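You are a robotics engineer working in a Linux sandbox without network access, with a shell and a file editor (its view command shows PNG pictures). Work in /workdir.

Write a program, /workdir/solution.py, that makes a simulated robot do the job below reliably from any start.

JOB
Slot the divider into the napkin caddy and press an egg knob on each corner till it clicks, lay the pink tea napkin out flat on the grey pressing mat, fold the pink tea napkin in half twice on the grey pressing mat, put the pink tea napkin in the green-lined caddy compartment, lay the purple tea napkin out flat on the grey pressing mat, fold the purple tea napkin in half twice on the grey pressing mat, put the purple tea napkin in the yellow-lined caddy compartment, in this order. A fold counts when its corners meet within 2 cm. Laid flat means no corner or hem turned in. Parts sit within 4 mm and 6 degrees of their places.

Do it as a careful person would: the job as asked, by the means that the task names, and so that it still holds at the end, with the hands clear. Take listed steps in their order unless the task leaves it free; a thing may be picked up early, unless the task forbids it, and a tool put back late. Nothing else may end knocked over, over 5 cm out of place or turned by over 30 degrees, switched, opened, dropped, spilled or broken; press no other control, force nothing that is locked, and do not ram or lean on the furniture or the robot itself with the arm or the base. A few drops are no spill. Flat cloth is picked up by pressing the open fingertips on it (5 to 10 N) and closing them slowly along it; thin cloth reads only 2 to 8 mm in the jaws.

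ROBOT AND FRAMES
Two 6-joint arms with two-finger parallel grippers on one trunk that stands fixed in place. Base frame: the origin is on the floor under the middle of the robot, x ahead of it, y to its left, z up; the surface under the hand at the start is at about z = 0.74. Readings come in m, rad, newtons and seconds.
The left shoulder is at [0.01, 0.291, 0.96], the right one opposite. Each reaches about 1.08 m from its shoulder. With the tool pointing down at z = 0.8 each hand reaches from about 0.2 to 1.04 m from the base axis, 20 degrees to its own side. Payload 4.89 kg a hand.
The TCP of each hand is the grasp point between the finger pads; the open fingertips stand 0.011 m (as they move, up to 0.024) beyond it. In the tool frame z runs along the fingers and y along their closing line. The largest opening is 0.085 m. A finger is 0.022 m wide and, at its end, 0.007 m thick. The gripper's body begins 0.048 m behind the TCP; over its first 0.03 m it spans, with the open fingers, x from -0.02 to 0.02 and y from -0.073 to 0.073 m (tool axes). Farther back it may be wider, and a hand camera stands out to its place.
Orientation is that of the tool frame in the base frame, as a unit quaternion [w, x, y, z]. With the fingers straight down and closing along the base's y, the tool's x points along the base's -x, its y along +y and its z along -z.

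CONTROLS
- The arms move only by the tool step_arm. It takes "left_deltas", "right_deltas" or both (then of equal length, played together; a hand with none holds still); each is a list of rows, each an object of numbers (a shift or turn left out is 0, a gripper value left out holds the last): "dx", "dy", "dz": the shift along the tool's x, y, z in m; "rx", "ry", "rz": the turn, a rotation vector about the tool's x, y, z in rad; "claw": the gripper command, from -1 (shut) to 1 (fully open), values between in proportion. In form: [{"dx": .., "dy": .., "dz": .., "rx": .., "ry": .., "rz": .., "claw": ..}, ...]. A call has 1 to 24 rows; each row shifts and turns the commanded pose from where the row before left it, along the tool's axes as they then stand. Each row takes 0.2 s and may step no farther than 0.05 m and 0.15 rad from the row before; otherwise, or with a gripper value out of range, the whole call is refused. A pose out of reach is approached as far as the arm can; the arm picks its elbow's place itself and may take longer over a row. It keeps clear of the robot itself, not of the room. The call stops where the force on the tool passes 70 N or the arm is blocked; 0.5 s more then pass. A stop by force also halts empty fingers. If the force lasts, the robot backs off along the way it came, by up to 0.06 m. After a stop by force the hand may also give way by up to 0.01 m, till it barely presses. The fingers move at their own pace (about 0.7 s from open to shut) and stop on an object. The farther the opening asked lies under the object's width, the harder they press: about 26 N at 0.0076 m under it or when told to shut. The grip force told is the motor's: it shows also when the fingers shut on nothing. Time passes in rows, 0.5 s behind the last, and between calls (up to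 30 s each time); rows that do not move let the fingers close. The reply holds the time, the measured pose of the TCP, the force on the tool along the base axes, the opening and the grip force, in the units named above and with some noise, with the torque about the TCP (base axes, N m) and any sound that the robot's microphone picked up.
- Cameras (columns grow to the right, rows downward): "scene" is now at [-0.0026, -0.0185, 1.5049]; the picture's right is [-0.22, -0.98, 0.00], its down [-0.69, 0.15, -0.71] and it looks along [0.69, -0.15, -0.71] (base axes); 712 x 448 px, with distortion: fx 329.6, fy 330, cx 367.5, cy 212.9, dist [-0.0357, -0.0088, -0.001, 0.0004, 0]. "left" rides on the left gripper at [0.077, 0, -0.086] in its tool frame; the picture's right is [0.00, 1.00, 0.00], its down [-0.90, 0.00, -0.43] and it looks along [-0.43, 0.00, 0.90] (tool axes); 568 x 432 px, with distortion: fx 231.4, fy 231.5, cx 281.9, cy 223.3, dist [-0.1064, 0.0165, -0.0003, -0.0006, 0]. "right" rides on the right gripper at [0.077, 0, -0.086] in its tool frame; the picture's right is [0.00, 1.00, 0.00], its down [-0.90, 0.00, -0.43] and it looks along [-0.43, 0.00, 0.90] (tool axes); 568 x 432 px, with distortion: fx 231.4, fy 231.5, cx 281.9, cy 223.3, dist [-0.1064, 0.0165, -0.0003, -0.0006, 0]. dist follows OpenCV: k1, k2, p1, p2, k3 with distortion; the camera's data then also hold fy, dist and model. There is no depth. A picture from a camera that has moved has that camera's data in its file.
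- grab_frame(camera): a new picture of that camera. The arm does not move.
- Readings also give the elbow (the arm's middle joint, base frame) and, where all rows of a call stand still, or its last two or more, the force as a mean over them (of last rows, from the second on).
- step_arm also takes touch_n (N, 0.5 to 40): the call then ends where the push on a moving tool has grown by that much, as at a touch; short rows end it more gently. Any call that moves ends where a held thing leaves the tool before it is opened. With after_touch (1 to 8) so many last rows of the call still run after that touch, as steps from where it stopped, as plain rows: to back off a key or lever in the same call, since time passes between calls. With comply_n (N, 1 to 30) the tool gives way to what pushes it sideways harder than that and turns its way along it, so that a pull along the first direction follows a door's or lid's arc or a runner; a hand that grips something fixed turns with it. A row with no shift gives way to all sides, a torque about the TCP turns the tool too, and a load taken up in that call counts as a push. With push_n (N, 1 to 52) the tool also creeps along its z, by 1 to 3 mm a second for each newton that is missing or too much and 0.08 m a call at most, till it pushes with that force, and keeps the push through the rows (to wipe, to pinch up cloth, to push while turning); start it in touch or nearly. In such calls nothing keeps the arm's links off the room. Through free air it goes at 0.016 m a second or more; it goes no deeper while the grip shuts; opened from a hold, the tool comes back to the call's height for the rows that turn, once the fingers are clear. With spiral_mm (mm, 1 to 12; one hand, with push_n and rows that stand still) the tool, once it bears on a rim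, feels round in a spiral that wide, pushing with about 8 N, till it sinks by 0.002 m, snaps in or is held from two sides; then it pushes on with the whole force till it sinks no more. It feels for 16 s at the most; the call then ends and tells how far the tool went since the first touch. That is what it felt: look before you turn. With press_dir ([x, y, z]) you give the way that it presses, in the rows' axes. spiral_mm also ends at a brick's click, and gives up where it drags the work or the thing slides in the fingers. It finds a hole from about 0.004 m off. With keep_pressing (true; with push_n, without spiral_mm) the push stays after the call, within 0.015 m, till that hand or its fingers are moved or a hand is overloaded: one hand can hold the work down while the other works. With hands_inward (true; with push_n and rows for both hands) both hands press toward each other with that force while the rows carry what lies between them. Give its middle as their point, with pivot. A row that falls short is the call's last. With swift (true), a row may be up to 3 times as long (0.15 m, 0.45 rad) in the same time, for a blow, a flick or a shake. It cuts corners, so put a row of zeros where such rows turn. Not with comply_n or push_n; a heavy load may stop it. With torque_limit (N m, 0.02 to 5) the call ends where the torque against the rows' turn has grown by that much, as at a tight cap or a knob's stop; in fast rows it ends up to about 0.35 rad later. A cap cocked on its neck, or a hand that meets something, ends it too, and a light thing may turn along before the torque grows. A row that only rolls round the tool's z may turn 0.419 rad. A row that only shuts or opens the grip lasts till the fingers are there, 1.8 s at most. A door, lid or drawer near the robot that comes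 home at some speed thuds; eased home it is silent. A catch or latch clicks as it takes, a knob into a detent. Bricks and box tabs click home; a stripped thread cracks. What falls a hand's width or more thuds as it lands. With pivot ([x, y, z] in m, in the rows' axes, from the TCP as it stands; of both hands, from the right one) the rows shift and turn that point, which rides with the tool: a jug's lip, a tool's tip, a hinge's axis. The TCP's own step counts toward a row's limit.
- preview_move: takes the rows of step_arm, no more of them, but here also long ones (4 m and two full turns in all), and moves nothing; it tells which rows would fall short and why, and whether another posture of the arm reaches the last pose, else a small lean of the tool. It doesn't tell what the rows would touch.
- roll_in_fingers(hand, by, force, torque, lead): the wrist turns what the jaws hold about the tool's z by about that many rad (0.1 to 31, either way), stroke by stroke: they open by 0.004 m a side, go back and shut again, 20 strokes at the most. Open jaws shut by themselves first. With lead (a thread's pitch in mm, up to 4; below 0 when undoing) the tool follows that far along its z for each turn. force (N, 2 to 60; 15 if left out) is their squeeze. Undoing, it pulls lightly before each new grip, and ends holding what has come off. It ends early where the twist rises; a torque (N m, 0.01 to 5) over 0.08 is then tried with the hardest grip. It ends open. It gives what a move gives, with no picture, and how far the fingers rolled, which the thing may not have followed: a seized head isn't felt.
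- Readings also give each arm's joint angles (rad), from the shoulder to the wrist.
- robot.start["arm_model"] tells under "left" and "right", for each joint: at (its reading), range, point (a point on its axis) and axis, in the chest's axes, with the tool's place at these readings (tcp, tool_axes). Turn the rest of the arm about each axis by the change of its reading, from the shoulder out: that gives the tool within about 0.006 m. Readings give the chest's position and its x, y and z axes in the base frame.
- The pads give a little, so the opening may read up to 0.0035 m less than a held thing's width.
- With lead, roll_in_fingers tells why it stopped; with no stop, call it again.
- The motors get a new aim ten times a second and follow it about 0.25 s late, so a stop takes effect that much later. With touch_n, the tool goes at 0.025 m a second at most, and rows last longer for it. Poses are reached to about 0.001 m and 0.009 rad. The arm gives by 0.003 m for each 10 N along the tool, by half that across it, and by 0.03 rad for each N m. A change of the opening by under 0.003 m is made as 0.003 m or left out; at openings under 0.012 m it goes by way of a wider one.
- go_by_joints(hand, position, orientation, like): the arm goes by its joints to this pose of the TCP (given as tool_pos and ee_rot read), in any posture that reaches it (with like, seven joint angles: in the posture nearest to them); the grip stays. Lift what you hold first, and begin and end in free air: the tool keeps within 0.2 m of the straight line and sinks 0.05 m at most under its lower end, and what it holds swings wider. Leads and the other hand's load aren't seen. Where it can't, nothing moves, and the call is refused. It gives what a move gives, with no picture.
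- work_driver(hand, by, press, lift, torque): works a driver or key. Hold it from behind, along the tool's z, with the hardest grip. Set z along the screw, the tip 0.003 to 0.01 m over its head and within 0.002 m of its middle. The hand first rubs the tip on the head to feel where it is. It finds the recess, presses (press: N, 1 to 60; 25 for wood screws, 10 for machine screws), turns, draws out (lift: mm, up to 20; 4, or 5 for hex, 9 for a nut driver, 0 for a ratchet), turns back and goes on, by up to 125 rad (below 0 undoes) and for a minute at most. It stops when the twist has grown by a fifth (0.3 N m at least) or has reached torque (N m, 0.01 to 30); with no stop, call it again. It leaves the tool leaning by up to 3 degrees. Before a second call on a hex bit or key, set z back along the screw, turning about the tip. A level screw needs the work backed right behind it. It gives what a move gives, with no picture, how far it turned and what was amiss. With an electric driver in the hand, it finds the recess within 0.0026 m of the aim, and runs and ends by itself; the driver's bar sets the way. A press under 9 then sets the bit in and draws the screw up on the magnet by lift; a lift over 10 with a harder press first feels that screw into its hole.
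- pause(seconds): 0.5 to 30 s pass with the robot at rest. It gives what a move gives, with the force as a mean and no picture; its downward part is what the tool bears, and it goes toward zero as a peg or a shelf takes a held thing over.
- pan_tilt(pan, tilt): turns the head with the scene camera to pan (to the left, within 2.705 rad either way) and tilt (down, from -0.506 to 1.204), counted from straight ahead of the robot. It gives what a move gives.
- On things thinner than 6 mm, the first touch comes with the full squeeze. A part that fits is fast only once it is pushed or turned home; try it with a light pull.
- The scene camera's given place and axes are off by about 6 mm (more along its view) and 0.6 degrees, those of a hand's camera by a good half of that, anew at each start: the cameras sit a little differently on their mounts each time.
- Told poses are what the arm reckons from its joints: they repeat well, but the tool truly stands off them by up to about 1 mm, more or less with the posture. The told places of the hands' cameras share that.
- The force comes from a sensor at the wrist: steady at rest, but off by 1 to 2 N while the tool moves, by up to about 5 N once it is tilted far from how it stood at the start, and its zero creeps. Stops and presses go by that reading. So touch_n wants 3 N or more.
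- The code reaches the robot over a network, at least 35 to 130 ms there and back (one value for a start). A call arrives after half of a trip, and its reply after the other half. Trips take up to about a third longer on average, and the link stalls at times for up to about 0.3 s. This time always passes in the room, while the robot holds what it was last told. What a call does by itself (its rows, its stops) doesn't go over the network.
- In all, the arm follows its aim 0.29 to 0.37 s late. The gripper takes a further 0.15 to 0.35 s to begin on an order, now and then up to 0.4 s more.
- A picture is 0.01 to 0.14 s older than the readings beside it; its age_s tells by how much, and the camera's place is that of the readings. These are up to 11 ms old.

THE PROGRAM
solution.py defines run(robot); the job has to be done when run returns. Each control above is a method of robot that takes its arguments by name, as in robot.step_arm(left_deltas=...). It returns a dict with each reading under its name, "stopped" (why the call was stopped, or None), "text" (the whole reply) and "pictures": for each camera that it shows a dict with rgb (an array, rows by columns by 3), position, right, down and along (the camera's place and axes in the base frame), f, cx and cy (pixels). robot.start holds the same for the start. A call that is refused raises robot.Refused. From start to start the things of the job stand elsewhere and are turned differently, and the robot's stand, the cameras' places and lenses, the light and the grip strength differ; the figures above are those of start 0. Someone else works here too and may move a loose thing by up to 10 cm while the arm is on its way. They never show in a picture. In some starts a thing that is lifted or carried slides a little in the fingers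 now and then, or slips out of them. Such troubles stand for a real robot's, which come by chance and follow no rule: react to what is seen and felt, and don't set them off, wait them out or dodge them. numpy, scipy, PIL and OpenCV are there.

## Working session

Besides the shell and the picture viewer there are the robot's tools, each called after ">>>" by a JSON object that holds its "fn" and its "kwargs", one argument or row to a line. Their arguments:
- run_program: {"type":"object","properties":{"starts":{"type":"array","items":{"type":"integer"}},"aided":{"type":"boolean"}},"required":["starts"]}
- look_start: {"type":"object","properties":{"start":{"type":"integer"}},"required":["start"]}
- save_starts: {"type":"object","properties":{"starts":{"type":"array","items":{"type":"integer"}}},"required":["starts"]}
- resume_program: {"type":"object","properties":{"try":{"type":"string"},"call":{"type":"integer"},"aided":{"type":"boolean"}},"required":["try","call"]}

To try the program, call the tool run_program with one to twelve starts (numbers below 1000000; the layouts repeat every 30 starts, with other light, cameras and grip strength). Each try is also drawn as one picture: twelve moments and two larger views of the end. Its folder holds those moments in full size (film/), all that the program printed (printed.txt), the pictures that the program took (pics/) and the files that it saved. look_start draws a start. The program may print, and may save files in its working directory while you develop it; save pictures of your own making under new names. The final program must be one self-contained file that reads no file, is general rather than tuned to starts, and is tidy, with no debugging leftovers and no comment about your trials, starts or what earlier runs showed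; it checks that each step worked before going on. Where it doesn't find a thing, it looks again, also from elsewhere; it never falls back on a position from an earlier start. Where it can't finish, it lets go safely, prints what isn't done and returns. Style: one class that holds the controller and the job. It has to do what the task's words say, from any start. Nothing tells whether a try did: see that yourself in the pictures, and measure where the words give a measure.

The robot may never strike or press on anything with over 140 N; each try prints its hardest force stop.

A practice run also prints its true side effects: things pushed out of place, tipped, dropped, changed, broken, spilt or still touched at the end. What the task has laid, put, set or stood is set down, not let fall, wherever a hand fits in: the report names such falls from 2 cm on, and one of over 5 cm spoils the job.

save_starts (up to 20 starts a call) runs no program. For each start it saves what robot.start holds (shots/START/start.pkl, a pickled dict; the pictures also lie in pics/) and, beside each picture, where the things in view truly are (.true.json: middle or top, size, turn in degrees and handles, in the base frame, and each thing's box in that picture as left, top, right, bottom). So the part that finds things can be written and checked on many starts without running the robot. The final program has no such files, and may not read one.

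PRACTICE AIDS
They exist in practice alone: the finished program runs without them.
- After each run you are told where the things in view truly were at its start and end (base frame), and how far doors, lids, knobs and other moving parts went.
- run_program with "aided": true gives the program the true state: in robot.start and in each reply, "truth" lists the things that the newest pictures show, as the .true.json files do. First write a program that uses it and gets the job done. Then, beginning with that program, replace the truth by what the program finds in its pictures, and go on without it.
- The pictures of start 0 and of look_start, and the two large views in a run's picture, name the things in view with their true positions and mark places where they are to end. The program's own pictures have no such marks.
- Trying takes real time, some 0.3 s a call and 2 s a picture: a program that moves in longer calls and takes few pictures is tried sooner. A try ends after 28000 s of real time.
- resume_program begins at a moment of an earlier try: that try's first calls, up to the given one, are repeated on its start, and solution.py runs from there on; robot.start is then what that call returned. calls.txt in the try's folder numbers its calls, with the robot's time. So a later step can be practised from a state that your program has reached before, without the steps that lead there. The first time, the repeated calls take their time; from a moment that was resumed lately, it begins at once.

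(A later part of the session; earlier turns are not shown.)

```bash
cd /workdir && cat src/20_camera.py src/30_survey.py
```

```text
    # ------------------------------------------------------------- cameras

    def shoot(self, camera):
        picture = dict(self.robot.grab_frame(camera=camera)["pictures"][camera], name=camera)
        if camera in HANDS:
            picture.update(jaws=self.opening(camera), tool=self.measured(camera))
        return picture

    def viewpoint(self, hand, target, height, yaw):
        """A pose from which the hand's camera sees a point clear of the fingers."""
        for back in np.arange(0.0, 0.5, 0.01):
            offset = back * self.heading(self.outward(hand, target))
            lean = np.arctan2(offset @ self.heading(yaw), height) - 0.14
            lens = np.append(np.asarray(target[:2]) - offset, MAT_Z + height)
            pose = np.array([*(lens - self.rotation(yaw, lean).apply(HAND_CAMERA)), yaw, lean, 0.0])
            if self.reachable(hand, pose):
                break
        return pose

    def look(self, hand, target, height, yaw):
        empty = self.reading[hand + "_gripper_force"] < 1.0
        self.travel({hand: self.viewpoint(hand, target, height, yaw)}, JAW if empty else None, 0.86)
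        return self.shoot(hand)

    def lens(self, picture):
        """The camera's place and axes (rows: right, down, along), with its mount's error taken out."""
        axes = np.array([picture["right"], picture["down"], picture["along"]])
        error = self.mount[picture["name"]]
        return picture["position"] + error[:3] @ axes, Rotation.from_rotvec(error[3:]).as_matrix() @ axes

    def project(self, picture, points):
        """Pixels of points in the base frame; those outside the lens's field get (-1, -1)."""
        position, axes = self.lens(picture)
        local = (np.asarray(points) - position) @ axes.T
        x, y = (local[..., i] / np.maximum(local[..., 2], 1e-3) for i in (0, 1))
        k1, k2, p1, p2, k3 = picture["dist"]
        r2 = x * x + y * y
        gain = 1 + r2 * (k1 + r2 * (k2 + r2 * k3))
        u = picture["f"] * (x * gain + 2 * p1 * x * y + p2 * (r2 + 2 * x * x)) + picture["cx"]
        v = picture["fy"] * (y * gain + 2 * p2 * x * y + p1 * (r2 + 2 * y * y)) + picture["cy"]
        return np.where((r2 < 3.2)[..., None], np.stack([u, v], axis=-1), -1.0)

    def rays(self, picture, pixels):
        matrix = np.array([[picture["f"], 0, picture["cx"]], [0, picture["fy"], picture["cy"]], [0, 0, 1.0]])
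        flat = cv2.undistortPointsIter(np.reshape(pixels, (-1, 1, 2)).astype(float), matrix,
                                       np.asarray(picture["dist"], float), None, None,
                                       (cv2.TERM_CRITERIA_COUNT, 30, 0))[:, 0]
        return np.column_stack([flat, np.ones(len(flat))]) @ self.lens(picture)[1]

    def on_plane(self, picture, pixels, z):
        """Where the rays of pixels meet the level z."""
        position, rays = self.lens(picture)[0], self.rays(picture, pixels)
        return (position + rays * ((z - position[2]) / rays[:, 2:]))[:, :2].reshape(np.shape(pixels))

    def sample(self, picture, points):
        """The picture's colours at points of the base frame, and which of them are in view."""
        pixels = self.project(picture, points).astype(np.float32)
        u, v = pixels[..., 0], pixels[..., 1]
        rows, columns = picture["rgb"].shape[:2]
        seen = (u > 1) & (u < columns - 2) & (v > 1) & (v < rows - 2)
        if picture["name"] in HANDS:
            aside, below = np.abs(u - picture["cx"]), v - picture["cy"]
            gap = 1700 * picture["jaws"] / 2 - 8
            seen &= (below < np.maximum(8, 0.75 * (aside - gap - 45))) | ((aside < gap) & (below < 120))
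        return cv2.remap(picture["rgb"].astype(np.float32), u, v, cv2.INTER_LINEAR), seen

    def chroma(self, picture, rgb):
        """Tint (green to magenta) and warmth (blue to orange), which shade leaves alone."""
        red, green, blue = np.moveaxis(np.log(rgb + 4.0), -1, 0)
        return np.stack([red + blue - 2 * green, red - blue], axis=-1) - self.grey[picture["name"]]

    def overhead(self, picture, centre, half, z, cell):
        """The picture redrawn as a map of the level z: rows run along y, columns along x."""
        steps = np.arange(-round(half / cell), round(half / cell) + 1) * cell
        x, y = np.meshgrid(centre[0] + steps, centre[1] + steps)
        rgb, seen = self.sample(picture, np.stack([x, y, np.full_like(x, z)], axis=-1))
        rgb = cv2.GaussianBlur(rgb, (0, 0), 0.8)
        return dict(rgb=rgb, chroma=self.chroma(picture, rgb), seen=seen, cell=cell,
                    xy=np.stack([x, y], axis=-1))

    @staticmethod
    def coloured(view, colour):
        low, high = np.array(COLOURS[colour]).T
        within = np.all((view["chroma"] > low) & (view["chroma"] < high), axis=-1)
        return within & view["seen"] & (view["rgb"].max(axis=-1) > 45)

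    @staticmethod
    def inside(view, polygon, margin=0.0):
        """The part of a map that lies in a polygon, grown or shrunk by a margin."""
        mask = np.zeros(view["seen"].shape, np.uint8)
        corners = [np.round((polygon - view["xy"][0, 0]) / view["cell"]).astype(np.int32)]
        cv2.fillPoly(mask, corners, 1)
        if margin:
            cv2.polylines(mask, corners, True, int(margin > 0), max(round(2 * abs(margin) / view["cell"]), 1))
        return mask > 0

    @staticmethod
    def blobs(view, mask, least, smooth=0.0):
        """Connected patches of at least that area and thicker than smooth, largest first."""
        size = 2 * int(smooth / view["cell"] / 2) + 1
        kernel = cv2.getStructuringElement(cv2.MORPH_ELLIPSE, (size, size))
        mask = cv2.morphologyEx(mask.astype(np.uint8), cv2.MORPH_OPEN, kernel)
        count, labels, stats, _ = cv2.connectedComponentsWithStats(mask)
        areas = stats[:, cv2.CC_STAT_AREA] * view["cell"] ** 2
        return [labels == i for i in sorted(range(1, count), key=lambda i: -areas[i]) if areas[i] >= least]

    @staticmethod
    def hull(points):
        return cv2.convexHull(np.asarray(points, np.float32))[:, 0].astype(float)

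    @staticmethod
    def box(points):
        """Middle, half sides (the longer first) and bearing of the smallest box round points."""
        centre, size, angle = cv2.minAreaRect(np.asarray(points, np.float32))
        return np.array(centre), np.sort(size)[::-1] / 2, np.radians(angle + 90 * (size[0] < size[1]))

    # ------------------------------------------------- fitting to outlines

    @staticmethod
    def rectangle(centre, half, low, high, weights):
        """Edges of a rectangle: ends, outward normal, the level that shows from outside and from
        inside, and the mix of red, green and blue that rises outward across them."""
        edges = []
        for normal in np.array([[1.0, 0], [0, 1], [-1, 0], [0, -1]]):
            middle, run = centre + normal * half, normal[::-1] * np.maximum(np.array(half) - 0.015, 0.003)
            edges.append((middle - run, middle + run, normal, low, high, np.array(weights, float)))
        return edges

    def edge_marks(self, picture, frame, edges, reach):
        """Pixels at which the picture shows the edges of a thing that stands near frame."""
        steps = np.linspace(-reach, reach, 41)
        eye = self.lens(picture)[0][:2] - frame[:2]
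        eye = np.array([eye @ self.heading(frame[2]), eye @ self.across(self.heading(frame[2]))])
        marks = []
        for start, end, normal, outer, inner, weights in edges:
            z = outer if (eye - start) @ normal > 0 else inner
            local = np.linspace(start, end, 30)[:, None] + steps[:, None] * normal
            points = self.placed(frame, np.concatenate([local, np.full(local.shape[:2] + (1,), z)], axis=-1))
            rgb, seen = self.sample(picture, points)
            profile = cv2.GaussianBlur((rgb @ weights).astype(np.float32), (0, 0), 1.5, sigmaY=0.01)
            slope = np.gradient(profile, axis=1)
            rows, peak = np.arange(len(slope)), slope[:, 3:-3].argmax(axis=1) + 3
            left, top, right = (slope[rows, peak + i] for i in (-1, 0, 1))
            rise = profile[rows, np.minimum(peak + 6, 40)] - profile[rows, np.maximum(peak - 6, 0)]
            good = seen.all(axis=1) & (rise > 12) & (top > left) & (top > right)
            part = 0.5 * (left - right) / np.minimum(left - 2 * top + right, -1e-6)
            found = points[rows, peak] + part[:, None] * (points[rows, peak + 1] - points[rows, peak])
            if good.sum() >= 4:
                marks.append((picture, self.project(picture, found[good]), z, normal, start @ normal))
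        return marks

    def finger_marks(self, picture):
        """Pixels at which a hand's picture shows the inner edges of its two open fingertips."""
        position, rotation = picture["tool"]
        ys = np.outer([1, -1], picture["jaws"] / 2 + np.linspace(-0.012, 0.012, 81))
        points = position + rotation.apply(np.column_stack([0 * ys.ravel(), ys.ravel(), 0 * ys.ravel() + OPEN_TIP]))
        light = np.log(self.sample(picture, points.reshape(2, 81, 3))[0].sum(axis=-1) + 12)
        edge = np.gradient(cv2.GaussianBlur(light, (0, 0), 2.0, sigmaY=0.01), axis=1).argmin(axis=1)
        return self.project(picture, points.reshape(2, 81, 3)[[0, 1], edge])

    def off_middle(self, picture, pixels):
        """How far the middle between two pixels, at the fingertips, seems to lie aside of the tool's axis."""
        position, rotation = picture["tool"]
        origin, rays = (rotation.inv().apply(part) for part in (self.lens(picture)[0] - position,
                                                                 self.rays(picture, pixels)))
        return np.mean(origin[1] + rays[:, 1] * (OPEN_TIP - origin[2]) / rays[:, 2])

    def fit(self, pictures, frame, edges, reaches, calibrate=()):
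        """Refine a thing's frame, and the mounts of the cameras named, on its edges in pictures.
        Returns the frame and how many marks lie on the edges."""
        def gaps(values):
            for index, camera in enumerate(calibrate):
                self.mount[camera] = values[3 + 6 * index:9 + 6 * index]
            return 1000 * np.concatenate([(self.on_plane(picture, pixels, z) - values[:2])
                                          @ self.placed(np.array([0, 0, values[2]]), normal) - offset
                                          for picture, pixels, z, normal, offset in marks])

        def misses(values):
            off = gaps(values)
            aside = [4000 * self.off_middle(*pair) for pair in fingers]
            return np.concatenate([off / (1 + (off / (50 * reach)) ** 2) ** 0.25, aside,
                                   values[3:] * np.tile(MOUNT_WEIGHTS, len(calibrate)), 10 * (values[:3] - frame)])

        fingers = [(picture, self.finger_marks(picture)) for picture in pictures if calibrate and "tool" in picture]
        values = np.concatenate([frame] + [self.mount[camera] for camera in calibrate])
        for reach in reaches:
            marks = [mark for picture in pictures for mark in self.edge_marks(picture, values[:3], edges, reach)]
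            if not marks:
                return frame, 0
            values = least_squares(misses, values, x_scale=0.01).x
        return values[:3], int(np.sum(np.abs(gaps(values)) < 2.0))

    def round_outline(self, picture, centre, z, radii, weights):
        """Fit an ellipse to the rim of a round thing at the level z, across which a mix of red, green
        and blue falls. Returns its middle, half axes (the longer first) and bearing, or None."""
        steps = np.linspace(*radii, 40)
        rays = self.heading(np.linspace(0, 2 * np.pi, 48, endpoint=False)).T
        for _ in range(3):
            points = centre + rays[:, None] * steps[:, None]
            rgb, _ = self.sample(picture, np.concatenate([points, np.full((48, 40, 1), z)], axis=-1))
            profile = cv2.GaussianBlur((rgb @ weights).astype(np.float32), (0, 0), 1.5, sigmaY=0.7)
            if np.median(profile[:, 0] - profile[:, -1]) < 8:
                return None
            rim = points[np.arange(48), np.gradient(profile, axis=1).argmin(axis=1)]
            for keep in (42, 36, 36):
                middle, size, angle = cv2.fitEllipse((1000 * rim).astype(np.float32))
                local = self.placed(np.array([0, 0, -np.radians(angle)]), 1000 * rim - middle)
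                rim = rim[np.argsort(np.abs(np.linalg.norm(2 * local / size, axis=1) - 1))[:keep]]
            if not np.linalg.norm(np.array(middle) / 1000 - centre) < radii[1]:
                return None
            centre = np.array(middle) / 1000
        return centre, np.sort(size)[::-1] / 2000, np.radians(angle + 90 * (size[0] < size[1]))

    # -------------------------------------------------------------- survey

    def mat_edges(self):
        return self.rectangle(np.zeros(2), (MAT_HALF, MAT_HALF), TABLE_Z, MAT_Z, (1, 0, -1))

    def caddy_edges(self):
        edges = self.rectangle(np.zeros(2), CADDY_HALF, TABLE_Z, RIM_Z, (1, 0, -1))
        for sign in (1, -1):
            lining = self.rectangle(np.array([sign * COMPARTMENT, 0]), (0.09, 0.09), RIM_Z, LINING_Z, (0, -1, 1))
            for start, end, normal, outer, inner, weights in lining:
                on_floor = normal[0] == -sign
                edges.append((start, end, normal, inner if on_floor else outer, inner, weights))
        return edges

    def table_view(self, picture, z=MAT_Z, cell=0.003):
        return self.overhead(picture, (0.75, -0.1), 0.95, z, cell)

    def spot_mat(self, picture):
        """The mat's rough frame: a grey square with wood around it."""
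        view = self.table_view(picture, cell=0.004)
        wood = self.coloured(view, "wood")
        grey = cv2.morphologyEx(self.coloured(view, "grey").astype(np.uint8), cv2.MORPH_CLOSE, np.ones((3, 3), np.uint8))
        for patch in self.blobs(view, grey, 0.05, 0.035):
            centre, half, yaw = self.box(view["xy"][patch])
            frame = np.array([*centre, self.wrap(yaw, np.pi / 2)])
            square = self.placed(frame, MAT_HALF * SQUARE)
            around = self.inside(view, square, 0.04) & ~self.inside(view, square, 0.01)
            if np.abs(half - MAT_HALF).max() < 0.035 and wood[around].mean() > 0.3:
                return frame
        return None

    def spot_table(self, picture):
        """The corners of the wooden top on which the mat lies."""
        view = self.overhead(picture, self.mat, 0.7, TABLE_Z, 0.002)
        mat = self.inside(view, self.placed(self.mat, MAT_HALF * SQUARE), 0.01)
        top = max(self.blobs(view, self.coloured(view, "wood") | mat, 0.1, 0.02), key=lambda patch: patch[mat].sum())
        xs, ys = (np.ma.masked_where(~top, view["xy"][..., axis]) for axis in (0, 1))
        xs = xs[mat.any(axis=1)]
        near, far, right, left = (np.percentile(ends.compressed(), share) for ends, share in (
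            (xs.min(axis=1), 40), (xs.max(axis=1), 30), (ys.min(axis=0), 20), (ys.max(axis=0), 80)))
        return np.array([[far, left], [far, right], [near, right], [near, left]])

    def on_mat(self, point, margin=0.0):
        return np.abs(self.placed(self.mat * [0, 0, -1], point[:2] - self.mat[:2])).max() < MAT_HALF + margin

    def balance(self, picture):
        """Take the camera's colour cast from the mat."""
        view = self.overhead(picture, self.mat, MAT_HALF - 0.02, MAT_Z, 0.005)
        if view["seen"].mean() > 0.3:
            self.grey[picture["name"]] += np.median(view["chroma"][view["seen"]], axis=0)

    def calibrate(self, pictures):
        """Place the mat and correct the cameras' mounts by its edges."""
        self.mat, _ = self.fit(pictures, self.mat, self.mat_edges(), (0.03,))
        self.mat, marks = self.fit(pictures, self.mat, self.mat_edges(), (0.018, 0.008), tuple(self.mount))
        for picture in {picture["name"]: picture for picture in pictures}.values():
            self.balance(picture)
        return marks > 40 * len(pictures)

    def survey(self):
        self.park()
        pan, tilt = self.reading["head pan, tilt"]
        for turn in (0.0, 0.3, -0.3):
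            if turn:
                self.reading = self.robot.pan_tilt(pan=pan + turn, tilt=tilt)
            pictures = [self.shoot("scene")]
            self.mat = self.spot_mat(pictures[0])
            if self.mat is None:
                continue
            self.table = self.spot_table(pictures[0])
            for hand in HANDS:
                for swing, height in ((1.5, 0.38), (0.0, 0.30), (-1.5, 0.38)):
                    yaw = self.outward(hand, self.mat) - SIDE[hand] * swing
                    pictures.append(self.look(hand, self.mat, height, yaw))
                self.park([hand])
            if self.calibrate(pictures):
                self.table = self.spot_table(pictures[0])
                return
        raise self.Stuck("the pressing mat was not found")

    def spot_caddy(self, picture):
        """The caddy's rough frame, with x toward the green lining."""
        view = self.table_view(picture, LINING_Z + 0.01, 0.004)
        on_table = self.inside(view, self.table)
        linings = [self.blobs(view, self.coloured(view, colour) & on_table, 0.006, 0.015)
                   for colour in ("green", "yellow")]
        if not all(linings):
            return None
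        green, yellow = (view["xy"][found[0]].mean(axis=0) for found in linings)
        return np.array([*(green + yellow) / 2, self.bearing(green - yellow)])

    def views_of_table(self):
        """Pictures that cover the table between them, taken one by one as they are asked for."""
        self.park()
        yield self.shoot("scene")
        for hand, aside in (("right", 0.0), ("right", -0.36), ("left", 0.34)):
            self.park([other for other in HANDS if other != hand])
            for ahead in (0.0, 0.22):
                target = self.mat[:2] + [ahead, aside]
                yield self.look(hand, target, 0.38, self.outward(hand, target))

    def locate_caddy(self):
        """Measure the caddy's frame from above, wherever it is now; returns the picture."""
        def guesses():
            if self.caddy is not None:
                yield self.caddy
            yield from map(self.spot_caddy, self.views_of_table())

        for guess in guesses():
            for _ in range(0 if guess is None else 2):
                self.park(["left"])
                picture = self.look("right", guess, 0.30, self.wrap(guess[2], np.pi) + np.pi / 2)
                rough = self.spot_caddy(picture)
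                if rough is None:
                    break
                frame, marks = self.fit([picture], rough, self.caddy_edges(), (0.025, 0.01, 0.005))
                if marks > 130 and np.linalg.norm(frame[:2] - guess[:2]) < 0.04:
                    self.caddy = frame
                    return picture
                guess = rough
        raise self.Stuck("the caddy was not found")
```

```bash
cd /workdir && cat src/40_assembly.py
```

```text
    # ------------------------------------------------------------- divider

    def spot_divider(self, picture, near):
        """Rough frame and half width of the brown board nearest to a place in a picture, or None."""
        view = self.table_view(picture, DIVIDER_Z, 0.002)
        brown = self.coloured(view, "brown") & self.inside(view, self.table, -0.015)
        boxes = [self.box(view["xy"][patch]) for patch in self.blobs(view, brown, 0.001, 0.005)]
        boards = [(np.array([*centre, bearing]), half[1]) for centre, half, bearing in boxes
                  if 0.6 < half[0] / DIVIDER_HALF < 1.3 and half[1] < 0.04]
        return min(boards, key=lambda board: np.linalg.norm(board[0][:2] - near[:2]), default=None)

    def locate_divider(self):
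        """The standing divider's frame, from above."""
        edges = self.rectangle(np.zeros(2), (DIVIDER_HALF, DIVIDER_THICK / 2), DIVIDER_Z, DIVIDER_Z, (-1, 1, 0))
        for picture in self.views_of_table():
            found = self.spot_divider(picture, self.mat)
            for _ in range(0 if found is None else 3):
                guess = found[0]
                self.park(["left"])
                picture = self.look("right", guess, 0.24, self.wrap(guess[2] + np.pi / 2, np.pi))
                found = self.spot_divider(picture, guess)
                if found is None:
                    break
                if np.linalg.norm(found[0][:2] - guess[:2]) < 0.015:
                    if found[1] > 0.018:
                        raise self.Stuck("the divider lies on its side")
                    slid = [np.append(self.placed(found[0], [shift, 0]), found[0][2]) for shift in (0, 0.015, -0.015)]
                    frame, marks = max((self.fit([picture], start, edges, (0.012, 0.008)) for start in slid),
                                       key=lambda fitted: fitted[1])
                    return frame if marks > 70 else found[0]
        raise self.Stuck("the divider was not found")

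    def feel_top(self, frame):
        """The height of the divider's arch, by a touch with the shut fingertips."""
        over = self.posed(frame, DIVIDER_TOP + 0.04 + TIP, self.wrap(frame[2] + np.pi / 2, np.pi))
        self.travel({"right": over}, jaws=0.0, clearance=0.86)
        self.move({"right": [self.shifted("right", -0.07)]}, touch_n=4.0)
        top = self.height("right") - TIP
        self.move({"right": [over]})
        return top

    def divider_in_slots(self, picture):
        view = self.overhead(picture, self.caddy, 0.11, DIVIDER_Z + SLOT_RISE, 0.001)
        strip = self.placed(self.caddy, [[0.01, 0.09], [-0.01, 0.09], [-0.01, -0.09], [0.01, -0.09]])
        return self.coloured(view, "brown")[self.inside(view, strip)].mean() > 0.15

    def slot_divider(self):
        seat, home = DIVIDER_TOP + SLOT_RISE, False
        for _ in range(6):
            if self.divider_in_slots(self.locate_caddy()):
                divider = self.caddy + [0, 0, np.pi / 2]
                top = seat if home else self.feel_top(divider)
                if abs(top - seat) < 0.003:
                    return
            else:
                divider = self.locate_divider()
                top = DIVIDER_TOP if self.on_mat(divider) else self.feel_top(divider)
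            log('divider', divider, top, 'caddy', self.caddy)
            home = top > DIVIDER_Z and self.carry_divider(divider, top)
        raise self.Stuck("the divider does not sit in its slots")

    def carry_divider(self, divider, top):
        """Take the divider by its arch and push it into the slots; True if it went all the way down."""
        seat = DIVIDER_TOP + SLOT_RISE
        yaw = self.wrap(divider[2] - np.pi / 2, np.pi) + np.pi / 2
        grasp = self.posed(divider, top, yaw)
        self.travel({"right": self.raised(grasp, 0.04)}, jaws=0.032, clearance=0.86)
        self.arrive("right", grasp)
        self.set_jaws(["right"], 0.0)
        over = self.posed(self.caddy, seat + 0.028, yaw + self.wrap(self.caddy[2] + np.pi / 2 - yaw, np.pi))
        home = False
        for aside in (0.0, 0.002, -0.002):
            over[:2] = self.caddy[:2] + aside * self.heading(self.caddy[2])
            held = abs(self.opening("right") - DIVIDER_THICK) < 0.004
            if home or not held or not self.travel({"right": over}, clearance=seat + 0.038):
                break
            self.arrive("right", over)
            self.move({"right": [self.shifted("right", -0.034)]}, touch_n=5.0)
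            self.press_down("right", 8.0, rest=4)
            if self.height("right") > seat + 0.015:
                self.press_down("right", 12.0, spiral_mm=4)
            if self.height("right") > seat + 0.003:
                twists = np.outer([1, 2, 1, 0, -1, -2, -1, 0], [0, 0, 0, 0.02, 0, 0])
                self.move({"right": self.pose["right"] + twists}, push_n=12.0)
            self.press_down("right", 15.0)
            home = self.height("right") < seat + 0.002
            self.resync("right")
        self.let_go("right", 0.032)
        return home

    def let_go(self, hand, width, lift=0.05):
        """Ease off any push, open and rise."""
        self.resync(hand)
        self.set_jaws([hand], width)
        self.move({hand: [self.within_reach(hand, self.shifted(hand, lift))]}, rest=1)

    # ---------------------------------------------------------------- eggs

    def pegs(self):
        return self.placed(self.caddy, [[a * PEG[0], b * PEG[1]] for a in (1, -1) for b in (1, -1)])

    def spot_eggs(self, picture, z=EGG_Z):
        """Rough places of all egg knobs in a picture."""
        view = self.table_view(picture, z, 0.002)
        blueness = (view["rgb"] @ [-1, 0, 1]).astype(np.float32)
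        standout = cv2.morphologyEx(blueness, cv2.MORPH_TOPHAT, np.ones((21, 21), np.uint8))
        blue = self.coloured(view, "blue") & (standout > 25) & self.inside(view, self.table, -0.005)
        return [view["xy"][patch].mean(axis=0) for patch in self.blobs(view, blue, 1.5e-4, 0.006)
                if patch.sum() * view["cell"] ** 2 < 2e-3 and np.median(view["chroma"][patch][:, 0]) < -0.04]

    def egg_outline(self, picture, near, z):
        outline = self.round_outline(picture, np.asarray(near[:2]), z, (0.006, 0.024), (-1, 0, 1))
        return outline if outline and 0.010 < outline[1][1] < 0.0145 else None

    def near_peg(self, picture, egg):
        """Whether an egg seen at that place on the table's level would be on a peg at a peg's level."""
        raised = self.on_plane(picture, self.project(picture, np.append(egg, EGG_Z)), EGG_Z + EGG_RISE)
        return np.linalg.norm(self.pegs() - raised, axis=1).min() < 0.008

    def locate_egg(self):
        """A loose egg's outline from straight above: the one farthest from the robot."""
        def pictures():
            yield self.look("right", self.mat, 0.32, self.outward("right", self.mat))
            yield from self.views_of_table()

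        for picture in pictures():
            eggs = [egg for egg in self.spot_eggs(picture) if not self.near_peg(picture, egg)]
            for egg in sorted(eggs, key=lambda egg: egg[0]):
                for _ in range(2):
                    self.park(["left"])
                    close = self.look("right", egg, 0.17, self.outward("right", egg))
                    seen = [other for other in self.spot_eggs(close) if not self.near_peg(close, other)]
                    nearest = min(seen, key=lambda other: np.linalg.norm(other - egg), default=None)
                    outline = None if nearest is None else self.egg_outline(close, nearest, EGG_Z)
                    if outline is None:
                        break
                    if np.linalg.norm(outline[0] - egg) < 0.015:
                        return outline
                    egg = outline[0]
        raise self.Stuck("no loose egg knob was found")

    def egg_pose(self, centre, z, yaw, lean):
        """The hand's pose with an egg's middle at that place."""
        return self.posed(centre - EGG_HOLD * np.tan(lean) * self.heading(yaw), z + EGG_HOLD, yaw, lean)

    def peg_attitude(self, *places):
        """Yaw (from outward) and the least lean with which the hand can work at all these places."""
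        for swing, lean in [(0.0, lean) for lean in (0.0, 0.1, -0.1, 0.2, -0.2, 0.3, -0.3, 0.4)] + \
                           [(2.88, -lean) for lean in np.arange(0.4, 0.95, 0.05)]:
            if all(self.reachable("right", self.egg_pose(place, z, self.outward("right", place) + swing, lean))
                   for place in places for z in (EGG_Z, EGG_Z + EGG_RISE + 0.015)):
                return swing, lean
        raise self.Stuck("a corner of the caddy is out of reach")

    def held_egg(self, picture):
        """How many rows the held egg's middle is off its place in a picture of the right hand."""
        position, rotation = picture["tool"]
        column, row = np.round(self.project(picture, position + rotation.apply([0, 0, EGG_HOLD]))).astype(int)
        warmth = self.chroma(picture, cv2.GaussianBlur(picture["rgb"], (0, 0), 1.2))[..., 1]
        slope = np.gradient(warmth[row - 48:row + 42, column - 5:column + 6].mean(axis=1))
        return (slope[:45].argmin() + 45 + slope[45:].argmax()) / 2 - 49

    def sight_peg(self, index, swing):
        """Measure a peg's place from above; with the picture."""
        for _ in range(3):
            peg = self.pegs()[index]
            picture = self.look("right", peg, 0.18, self.outward("right", peg) + swing)
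            outline = self.round_outline(picture, peg, PEG_Z, (0.001, 0.007), (1, -0.5, -0.8))
            if outline and np.linalg.norm(outline[0] - peg) < 0.004 and 0.002 < outline[1][1] < 0.0045:
                return outline[0], picture
            self.locate_caddy()
        return self.pegs()[index], picture

    def holds_egg(self):
        return 0.018 < self.opening("right") < 0.034

    def fit_egg(self, index):
        """Fetch an egg and press it on a peg; True if it clicked."""
        centre, half, bearing = self.locate_egg()
        swing, lean = self.peg_attitude(centre, self.pegs()[index])
        grasp = self.egg_pose(centre, EGG_Z, self.outward("right", centre) + swing, lean)
        self.travel({"right": self.raised(grasp, 0.04)}, jaws=0.046, clearance=0.84)
        self.arrive("right", grasp)
        grip = self.measured("right")[1].inv().apply(np.append(centre, EGG_Z) - self.measured("right")[0]) * [1, 0, 1]
        self.set_jaws(["right"], 0.0)
        if not self.holds_egg():
            self.let_go("right", 0.046)
            return False
        peg, picture = self.sight_peg(index, swing)
        log('egg', centre, half, 'grip', grip, 'carried', self.held_egg(picture), 'peg', peg, peg - self.pegs()[index], swing, lean)
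        if self.holds_egg() and abs(self.held_egg(picture)) > 5.0:
            self.travel({"right": self.raised(grasp, 0.02)}, clearance=0.84)
            self.move({"right": [self.shifted("right", -0.022)]}, touch_n=3.0)
            self.let_go("right", 0.046)
            return False
        pose = self.posed(peg, EGG_Z + EGG_RISE + 0.012, self.outward("right", peg) + swing, lean)
        pose[:3] -= self.rotation(*pose[3:]).apply(grip)
        if not (self.holds_egg() and self.travel({"right": pose}, clearance=0.84)):
            return False
        self.arrive("right", pose)
        self.heard.clear()
        self.move({"right": [self.shifted("right", -0.016)]}, touch_n=4.0)
        self.press_down("right", 7.0)
        on_top = self.height("right") > pose[2] - 0.008
        self.press_down("right", 28.0, **({"spiral_mm": 4} if on_top else {}))
        self.let_go("right", 0.046, 0.04)
        for _ in range(2):
            if "snap" not in self.heard and self.egg_on_peg(peg):
                self.thumb(peg, pose[3], lean)
        return "snap" in self.heard

    def press_down(self, hand, force, rest=2, **options):
        down = self.aim[hand][1].inv().apply([0, 0, -1.0])
        self.move({hand: [self.pose[hand]]}, rest=rest, push_n=force, press_dir=down.tolist(), **options)

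    def egg_on_peg(self, peg):
        outline = self.egg_outline(self.shoot("right"), peg, EGG_Z + EGG_RISE)
        return outline is not None and np.linalg.norm(outline[0] - peg) < 0.006

    def thumb(self, peg, yaw, lean):
        """Press a seated egg home from above with the shut fingertips."""
        touch = np.array([-0.009 * np.sign(lean) * (abs(lean) > 0.05), 0, TIP])
        top = np.append(peg, EGG_Z + EGG_RISE + 0.016 + 0.014) - self.rotation(yaw, lean).apply(touch)
        self.set_jaws(["right"], 0.0)
        self.arrive("right", [*top, yaw, lean, 0.0])
        self.move({"right": [self.shifted("right", -0.02)]}, touch_n=4.0)
        self.press_down("right", 32.0, rest=6)
        self.move({"right": [self.within_reach("right", self.shifted("right", 0.05))]}, rest=1)
        self.set_jaws(["right"], 0.046)

    def fit_eggs(self):
        for index in range(4):
            for _ in range(5):
                if self.fit_egg(index):
                    break
                self.locate_caddy()
            else:
                raise self.Stuck("an egg knob did not click on")
```

```bash
cd /workdir && cat src/50_cloth.py src/60_flatten.py
```

```text
    # ------------------------------------------------------- seeing napkins

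    @staticmethod
    def dyed(view, colour, glare=True):
        """Where a map shows a napkin's colour, which pales where the picture is overexposed."""
        (tint, warmth), light = np.moveaxis(view["chroma"], -1, 0), view["rgb"].max(axis=-1)
        cloth = (tint > np.where(glare & (light > 240), -0.08, 0.19)) & (light > 45) & view["seen"]
        return cloth & ((tint - warmth > 0.33) == (colour == "purple"))

    def napkin_patch(self, view, colour):
        """The part of a map that a napkin covers, or None."""
        sure = self.dyed(view, colour, glare=False) & self.inside(view, self.table, -0.025)
        patches = self.blobs(view, self.dyed(view, colour) & self.inside(view, self.table, -0.005), 0.002, 0.003)
        return max(patches, key=lambda patch: sure[patch].sum(), default=None)

    def napkin_outline(self, picture, colour):
        """A napkin's outline in a picture, anticlockwise, and whether all of it is in view; or None."""
        view = self.table_view(picture, cell=0.004)
        sure = self.dyed(view, colour, glare=False) & self.inside(view, self.table, -0.01)
        patches = self.blobs(view, sure, 0.003, 0.012)
        if not patches:
            return None
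        view = self.overhead(picture, view["xy"][patches[0]].mean(axis=0), 0.33, MAT_Z, 0.001)
        patch = self.napkin_patch(view, colour)
        if patch is None:
            return None
        patch = patch.astype(np.uint8)
        contour = cv2.findContours(patch, cv2.RETR_EXTERNAL, cv2.CHAIN_APPROX_NONE)[0][0][::-1, 0]
        whole = view["seen"][cv2.dilate(patch, np.ones((7, 7), np.uint8)) > 0].all()
        return view["xy"][contour[:, 1], contour[:, 0]], whole

    def see_napkin(self, colour, near):
        """A napkin's whole outline from above."""
        def guesses():
            yield near
            for picture in self.views_of_table():
                found = self.napkin_outline(picture, colour)
                yield found and self.box(found[0])[0]

        for guess in guesses():
            for height in () if guess is None else (0.42, 0.5, 0.58):
                hand = "left" if guess[1] > -0.05 else "right"
                self.park([other for other in HANDS if other != hand])
                found = self.napkin_outline(self.look(hand, guess, height, self.outward(hand, guess)), colour)
                if found is None:
                    break
                if found[1]:
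                    return found[0]
                guess = self.box(found[0])[0]
        raise self.Stuck(f"the {colour} napkin was not found")

    def vertices(self, outline):
        """Indices of the outline's points at which its convex hull bends."""
        kept = list(np.sort(cv2.convexHull(outline.astype(np.float32), returnPoints=False)[:, 0]))
        while len(kept) > 3:
            points = outline[kept]
            before, chords = np.roll(points, 1, axis=0), np.roll(points, -1, axis=0) - np.roll(points, 1, axis=0)
            bulges = [abs((point - start) @ self.across(self.unit(chord)))
                      for point, start, chord in zip(points, before, chords)]
            if min(bulges) > 0.007:
                break
            del kept[int(np.argmin(bulges))]
        return kept

    def inner_angle(self, outline, index):
        """The outline's angle at a point, between its courses a little way off on either side."""
        near, far = (np.take(outline, index + np.array([steps, -steps]), axis=0, mode="wrap") for steps in (10, 45))
        ahead, back = far - near
        return (self.bearing(back) - self.bearing(ahead)) % (2 * np.pi)

    def brim(self, outline, point, normal):
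        """The point, moved along a normal to the outline's outermost place across a finger's width."""
        offsets = outline - point
        near = offsets[(np.abs(offsets @ self.across(normal)) < 0.011) & (np.abs(offsets @ normal) < 0.025)]
        return point + normal * (np.percentile(near @ normal, 80) if len(near) else 0.0)

    # ----------------------------------------------------- handling napkins

    def tipped(self, place, z, yaw, lean=0.0, roll=0.0):
        """The pose with the shut fingertips at a place."""
        pose = self.posed(place, z, yaw, lean, roll)
        pose[:3] -= self.rotation(yaw, lean, roll).apply([0, 0, TIP])
        return pose

    def reaching(self, hand, place, z, yaw, lean=0.0, roll=0.0):
        """The same, tipped outward as far as reach needs."""
        way = self.heading(self.outward(hand, place) - yaw)
        for tilt in np.arange(0.0, 0.9, 0.04):
            pose = self.tipped(place, z, yaw, *([lean, roll] + tilt * way))
            if self.reachable(hand, pose):
                return pose
        return self.within_reach(hand, self.tipped(place, z, yaw, lean, roll))

    def fingertips(self, pose):
        return pose[:3] + self.rotation(*pose[3:]).apply([0, 0, TIP])

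    def floor(self, place):
        return MAT_Z if self.on_mat(place) else TABLE_Z

    def near_edge(self):
        return self.table[:, 0].min()

    def holding(self, hands):
        return all(self.opening(hand) > 0.0005 for hand in hands)

    def bite_poses(self, grips, bite, width, rise=0.0):
        """The poses in which the jaws, open by width, straddle a hem: the inner finger stays on one spot
        of the cloth, and the hand rolls so that the outer finger bears on the table."""
        poses = {}
        for hand, (point, normal, yaw, lean) in grips.items():
            roll = -bite.step / (max(width, 0.009) + FINGER_THICK) * np.sign(self.across(self.heading(yaw)) @ normal)
            place = point - (bite.width - bite.gap - width / 2) * normal
            z = self.floor(point) + FINGER_HALF * abs(np.sin(lean)) + rise
            poses[hand] = self.tipped(place, z, yaw, lean, roll)
        return poses

    def can_bite(self, grips, bite):
        stages = [self.bite_poses(grips, bite, width, rise) for width, rise in ((bite.width, 0.04), (0.0, -0.01))]
        return all(self.apart(poses) and all(map(self.reachable, poses, poses.values())) for poses in stages)

    def reach_poses(self, poses, jaws=None, **options):
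        return self.move({hand: [pose] for hand, pose in poses.items()}, jaws, **options)

    def rise(self, hands, height):
        """Lift the hands out of a push."""
        self.reach_poses({hand: self.shifted(hand, height) for hand in hands}, step=0.012, rest=1)
        for hand in hands:
            self.resync(hand)

    def slide_jaws(self, grips, bite, widths, force, rest):
        """Work the jaws through openings with the inner finger still and both fingertips pressing."""
        stages = [self.bite_poses(grips, bite, width) for width in widths]
        paths = {}
        for hand in grips:
            path = np.array([self.pose[hand]] + [poses[hand] for poses in stages])
            path[:, 2] = self.pose[hand][2]
            paths[hand] = np.stack([(path[:-1] + path[1:]) / 2, path[1:]], axis=1).reshape(-1, 6)
        self.move(paths, np.repeat(widths, 2), rest=rest, push_n=force)

    def plough(self, grips, bite):
        """Press the open fingertips down across a hem and shut them along it; True if every hand got cloth."""
        if not self.travel(self.bite_poses(grips, bite, bite.width, bite.hover), bite.width, 0.84):
            return False
        self.reach_poses(self.bite_poses(grips, bite, bite.width, 0.001), step=0.015)
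        self.slide_jaws(grips, bite, [bite.width], bite.force, 1)
        log('PRESS', {hand: (self.reading[hand + "_moment"], self.reading[hand + "_ft_force"], (self.measured(hand)[1].inv() * self.aim[hand][1]).as_rotvec()) for hand in grips})
        widths = np.linspace(bite.width, 0.0125, int((bite.width - 0.0125) / 0.004) + 1)[1:]
        self.slide_jaws(grips, bite, [*widths, 0.0], bite.force, 4)
        if any(self.reading[hand + "_gripper_force"] < 2 or self.opening(hand) > 0.005 for hand in grips):
            self.slide_jaws(grips, bite, [0.0], bite.force, 1)
        self.rise(grips, 0.012 + 0.0004 * bite.force)
        log('BITE', tuple(bite), {hand: (self.opening(hand), self.reading[hand + "_gripper_force"]) for hand in grips})
        return self.holding(grips)

    def hold(self, grips, bite):
        """The middle between the shut fingertips, and each hand's offset from it and attitude."""
        poses = self.bite_poses(grips, bite._replace(step=0.0), 0.0)
        middle = np.mean([self.fingertips(pose)[:2] for pose in poses.values()], axis=0)
        return middle, {hand: (self.fingertips(pose)[:2] - middle, pose[3:]) for hand, pose in poses.items()}

    def held_poses(self, hold, x, y, rise, turn, *tilt):
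        """The hands' poses with the hold's middle at a place over the mat, turned, and tipped toward x and y."""
        poses = {}
        for hand, (offset, (yaw, *slant)) in hold.items():
            slant = slant + self.placed(np.array([0, 0, -yaw - turn]), tilt or (0.0, 0.0))
            poses[hand] = self.reaching(hand, self.placed(np.array([x, y, turn]), offset), MAT_Z + rise, yaw + turn, *slant)
        return poses

    def can_carry(self, hold, track):
        stages = np.array([[poses[hand] for hand in hold] for poses in (self.held_poses(hold, *point) for point in track)])
        stages = np.concatenate(np.linspace(stages[:-1], stages[1:], 4))
        return all(self.apart(dict(zip(hold, poses))) for poses in stages)

    def carry(self, hold, track, step=0.045, rest=0):
        """Take a hold through waypoints; True if every hand still has cloth."""
        stages = [self.held_poses(hold, *point) for point in track]
        for _ in range(2):
            if self.move({hand: [poses[hand] for poses in stages] for hand in hold}, step=step, rest=rest):
                break
            gaps = [sum(np.linalg.norm(poses[hand][:3] - self.pose[hand][:3]) for hand in hold) for poses in stages]
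            stages = stages[int(np.argmin(gaps)):] if self.holding(hold) else stages[:0]
            if not stages:
                break
        return self.holding(hold)

    def hang_track(self, middle, length, y, turn):
        """Waypoints that lift the cloth till it hangs free and let it down in front of the table."""
        front = self.near_edge() - (0.05 if length < NAPKIN else 0.07)
        halfway = 0.6 * middle + 0.4 * np.array([front, y])
        return [(*middle, 0.04, 0.0), (*halfway, length + 0.03, turn / 2), (front, y, length + 0.02, turn),
                (front, y, DRAG_RISE, turn)]

    def release(self, hands, width=0.015):
        """Open a little and draw the fingers off the cloth along their length."""
        self.set_jaws(hands, width)
        back = {hand: self.pose[hand] - np.append(self.aim[hand][1].apply([0, 0, 0.04]), [0, 0, 0]) for hand in hands}
        self.reach_poses({hand: self.within_reach(hand, pose) for hand, pose in back.items()}, step=0.02)

    # ----------------------------------------------------------- flattening

    @staticmethod
    def spread(outline):
        """The outline's area as a share of the whole napkin's."""
        return cv2.contourArea(outline.astype(np.float32)) / NAPKIN ** 2

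    def quadrangle(self, outline):
        """The four points, anticlockwise, at which the outline's sides would meet."""
        centre, half, bearing = self.box(outline)
        boxed = self.placed(np.array([*centre, bearing]), half * SQUARE[::-1])
        corners = []
        for index, corner in enumerate(boxed):
            lines = []
            for neighbour, other in (boxed[[index - 1, index - 3]], boxed[[index - 3, index - 1]]):
                along, inward = ((outline - corner) @ self.unit(point - corner) for point in (neighbour, other))
                side = outline[(along > 0.035) & (along < 0.11) & (inward < 0.05)]
                if len(side) < 20:
                    return boxed
                line = cv2.fitLine(side.astype(np.float32), cv2.DIST_L1, 0, 1e-4, 1e-3)[:, 0]
                lines.append(np.append(self.across(line[:2]), self.across(line[:2]) @ line[2:]))
            corners.append(np.linalg.lstsq(np.array(lines)[:, :2], np.array(lines)[:, 2], rcond=None)[0])
        return np.array(corners)

    def lies_flat(self, outline):
        """Whether the napkin lies on the mat at its full size, with all four corners out."""
        corners = self.quadrangle(outline)
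        missing = np.linalg.norm(outline[:, None] - corners, axis=2).min(axis=0)
        sides = np.linalg.norm(corners - np.roll(corners, 1, axis=0), axis=1)
        log('FLAT', round(self.spread(outline), 3), 'missing', missing, 'sides', sides)
        return (self.spread(outline) > 0.95 and missing.max() < 0.009 and sides.min() > NAPKIN - 0.017
                and all(map(self.on_mat, corners)))

    def hem_runs(self, outline):
        """Fairly straight stretches of the outline as (worth, start, end, whole). A whole hem is long and has
        square corners; else those at a square corner or at the tail, which hung lowest, are the best."""
        kept, runs = self.vertices(outline), []
        for skip in (1, 2, 3):
            for ends in zip(kept, np.roll(kept, -skip)):
                start, end = outline[list(ends)]
                length, normal = np.linalg.norm(end - start), -self.across(self.unit(end - start))
                if not 0.085 < length < 0.32:
                    continue
                offsets = (np.roll(outline, -ends[0], axis=0)[:(ends[1] - ends[0]) % len(outline)] - start) @ normal
                hollow, bulge = -np.percentile(offsets, 20), offsets.max()
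                squares = sum(abs(self.inner_angle(outline, index) - np.pi / 2) < 0.4 for index in ends)
                at_tail = min(start[0], end[0]) < outline[:, 0].min() + 0.025
                crooked = 2 * max(hollow, 0) + bulge
                likely = squares == 2 or (squares and self.spread(outline) > 0.4)
                if likely and length > 0.24 and hollow < 0.014 and bulge < 0.01 + 0.011 * squares:
                    runs.append((0.3 + length + 0.05 * squares - crooked - 0.04 * (normal[0] > 0.7), start, end, True))
                elif bulge < 0.012 and (normal[0] < -0.4 or at_tail):
                    worth = min(length, 0.17) + 0.05 * at_tail - 0.08 * normal[0] + 0.03 * squares - crooked
                    runs.append((worth, start, end, False))
        return runs

    def pair_grips(self, outline, left, right, normal, bite, track):
        """Grips for both hands near two points of a hem, with the cameras outboard where the wrists allow it,
        and leaning as room and reach need, there and on the track from their middle; None if there are none."""
        along = self.wrap(self.bearing(right - left) + np.pi / 2)
        holds = {}
        for hand, point in zip(HANDS, (left, right)):
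            yaw = along - SIDE[hand] * np.pi / 2
            inboard = abs(yaw - self.outward(hand, point)) > 2.85
            holds[hand] = (self.brim(outline, point, normal), yaw + inboard * SIDE[hand] * np.pi, 1 - 2 * inboard)
        for leans in LEANS:
            grips = {hand: (point, normal, yaw, sign * lean)
                     for (hand, (point, yaw, sign)), lean in zip(holds.items(), leans)}
            middle, hold = self.hold(grips, bite)
            if self.can_bite(grips, bite) and self.can_carry(hold, track(middle)):
                return grips
        return None

    def lay_track(self, middle, turn, whole, hands=HANDS):
        """Waypoints that draw the hanging cloth over the table's edge, which irons out what trails, onto the mat."""
        length, y = (NAPKIN - 0.02 if whole else 0.39), self.mat[1]
        if len(hands) == 1:
            y += np.clip(SIDE[hands[0]] * 0.1 - y, -0.06, 0.06)
        x = self.mat[0] + (0.115 if whole else 0.14 if len(hands) > 1 else 0.19)
        return self.hang_track(middle, length, y, turn) + [
            (x - 0.12, y, DRAG_RISE, turn), (x - 0.02, y, 0.03, turn), (x, y, 0.01, turn)]

    def hem_plans(self, outline, bite):
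        """Two-handed grips on the outline, the most promising first, as (grips, bite, turn, whole)."""
        plans = []
        for worth, start, end, whole in self.hem_runs(outline):
            along = self.unit(end - start)
            normal, inset = -self.across(along), np.clip((np.linalg.norm(end - start) - 0.09) / 3, 0.013, LAY_INSET)
            first, second = start + inset * along, end - inset * along
            for left, right, facing, cost in ((second, first, 0.0, 0.0), (first, second, np.pi, 0.04 * whole)):
                turn = self.wrap(facing - self.bearing(normal))
                if abs(turn) < 1.85:
                    plans.append((worth - cost - 0.01 * max(turn, 0), left, right, normal, turn, whole))
        for _, left, right, normal, turn, whole in sorted(plans, key=lambda plan: -plan[0]):
            grips = self.pair_grips(outline, left, right, normal, bite, partial(self.lay_track, turn=turn, whole=whole))
            if grips and all(self.on_table(grip[0]) for grip in grips.values()):
                yield grips, bite, turn, whole

    def on_table(self, point):
        return point[0] > self.near_edge() + 0.02

    def tip_plans(self, outline, laid):
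        """One-handed grips beside the outline's tips: the tail first if it was laid, else the farthest out."""
        def worth(index):
            stands_out = np.linalg.norm(outline[index] - outline.mean(axis=0))
            return -outline[index, 0] if laid else stands_out - 0.03 * self.inner_angle(outline, index)

        for index in sorted(self.vertices(outline), key=worth, reverse=True):
            for way in (1, -1):
                behind, point, ahead = np.take(outline, index + 35 * way + np.array([-15, 0, 15]), axis=0, mode="wrap")
                normal = -self.across(self.unit(ahead - behind))
                hand = "left" if point[1] > -0.05 else "right"
                plane = self.outward(hand, point)
                yaw = plane + self.wrap(self.bearing(normal) + np.pi / 2 - plane, np.pi)
                for lean in (0.0, 0.15, 0.3) if self.on_table(point) else ():
                    grips = {hand: (self.brim(outline, point, normal), normal, yaw, lean)}
                    if self.can_bite(grips, HEAP_BITE):
                        yield grips, HEAP_BITE, 0.0, False
                        break

    def lay(self, grips, bite, turn, whole):
        """Take the napkin and lay it on the mat afresh; False if the cloth was missed."""
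        caught = self.plough(grips, bite)
        if caught:
            middle, hold = self.hold(grips, bite)
            track = self.lay_track(middle, turn, whole, list(grips))
            self.carry(hold, track[:4], rest=1)
            self.carry(hold, track[4:], 0.04, 1)
        self.release(list(grips))
        return caught

    def flatten(self, colour):
        """Lay the napkin out again and again, each time by the best hem that shows; returns its flat outline."""
        near, laid, missed, spreads = None, False, [], []
        for _ in range(MOST_LAYS):
            outline = self.see_napkin(colour, near)
            near = outline.mean(axis=0)
            if self.lies_flat(outline):
                return outline
            self.park()
            stalled = len(spreads) > 2 and max(*spreads[-2:], self.spread(outline)) < min(spreads[-3] + 0.05, 0.8)
            by_hems = self.hem_plans(outline, pick_bite(self, outline, missed)) if laid and not stalled else ()
            for plan in chain(by_hems, self.tip_plans(outline, laid)):
                place = np.mean([grip[0] for grip in plan[0].values()], axis=0)
                if sum(np.linalg.norm(place - other) < 0.025 for other in missed) < 2:
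                    break
            else:
                break
            draw(self, colour, outline, plan[0], *plan[2:])
            if self.lay(*plan):
                near, laid, missed = self.mat[:2], True, []
                spreads = [] if stalled else spreads + [self.spread(outline)]
            else:
                missed.append(place)
        raise self.Stuck(f"the {colour} napkin does not lie flat")
```

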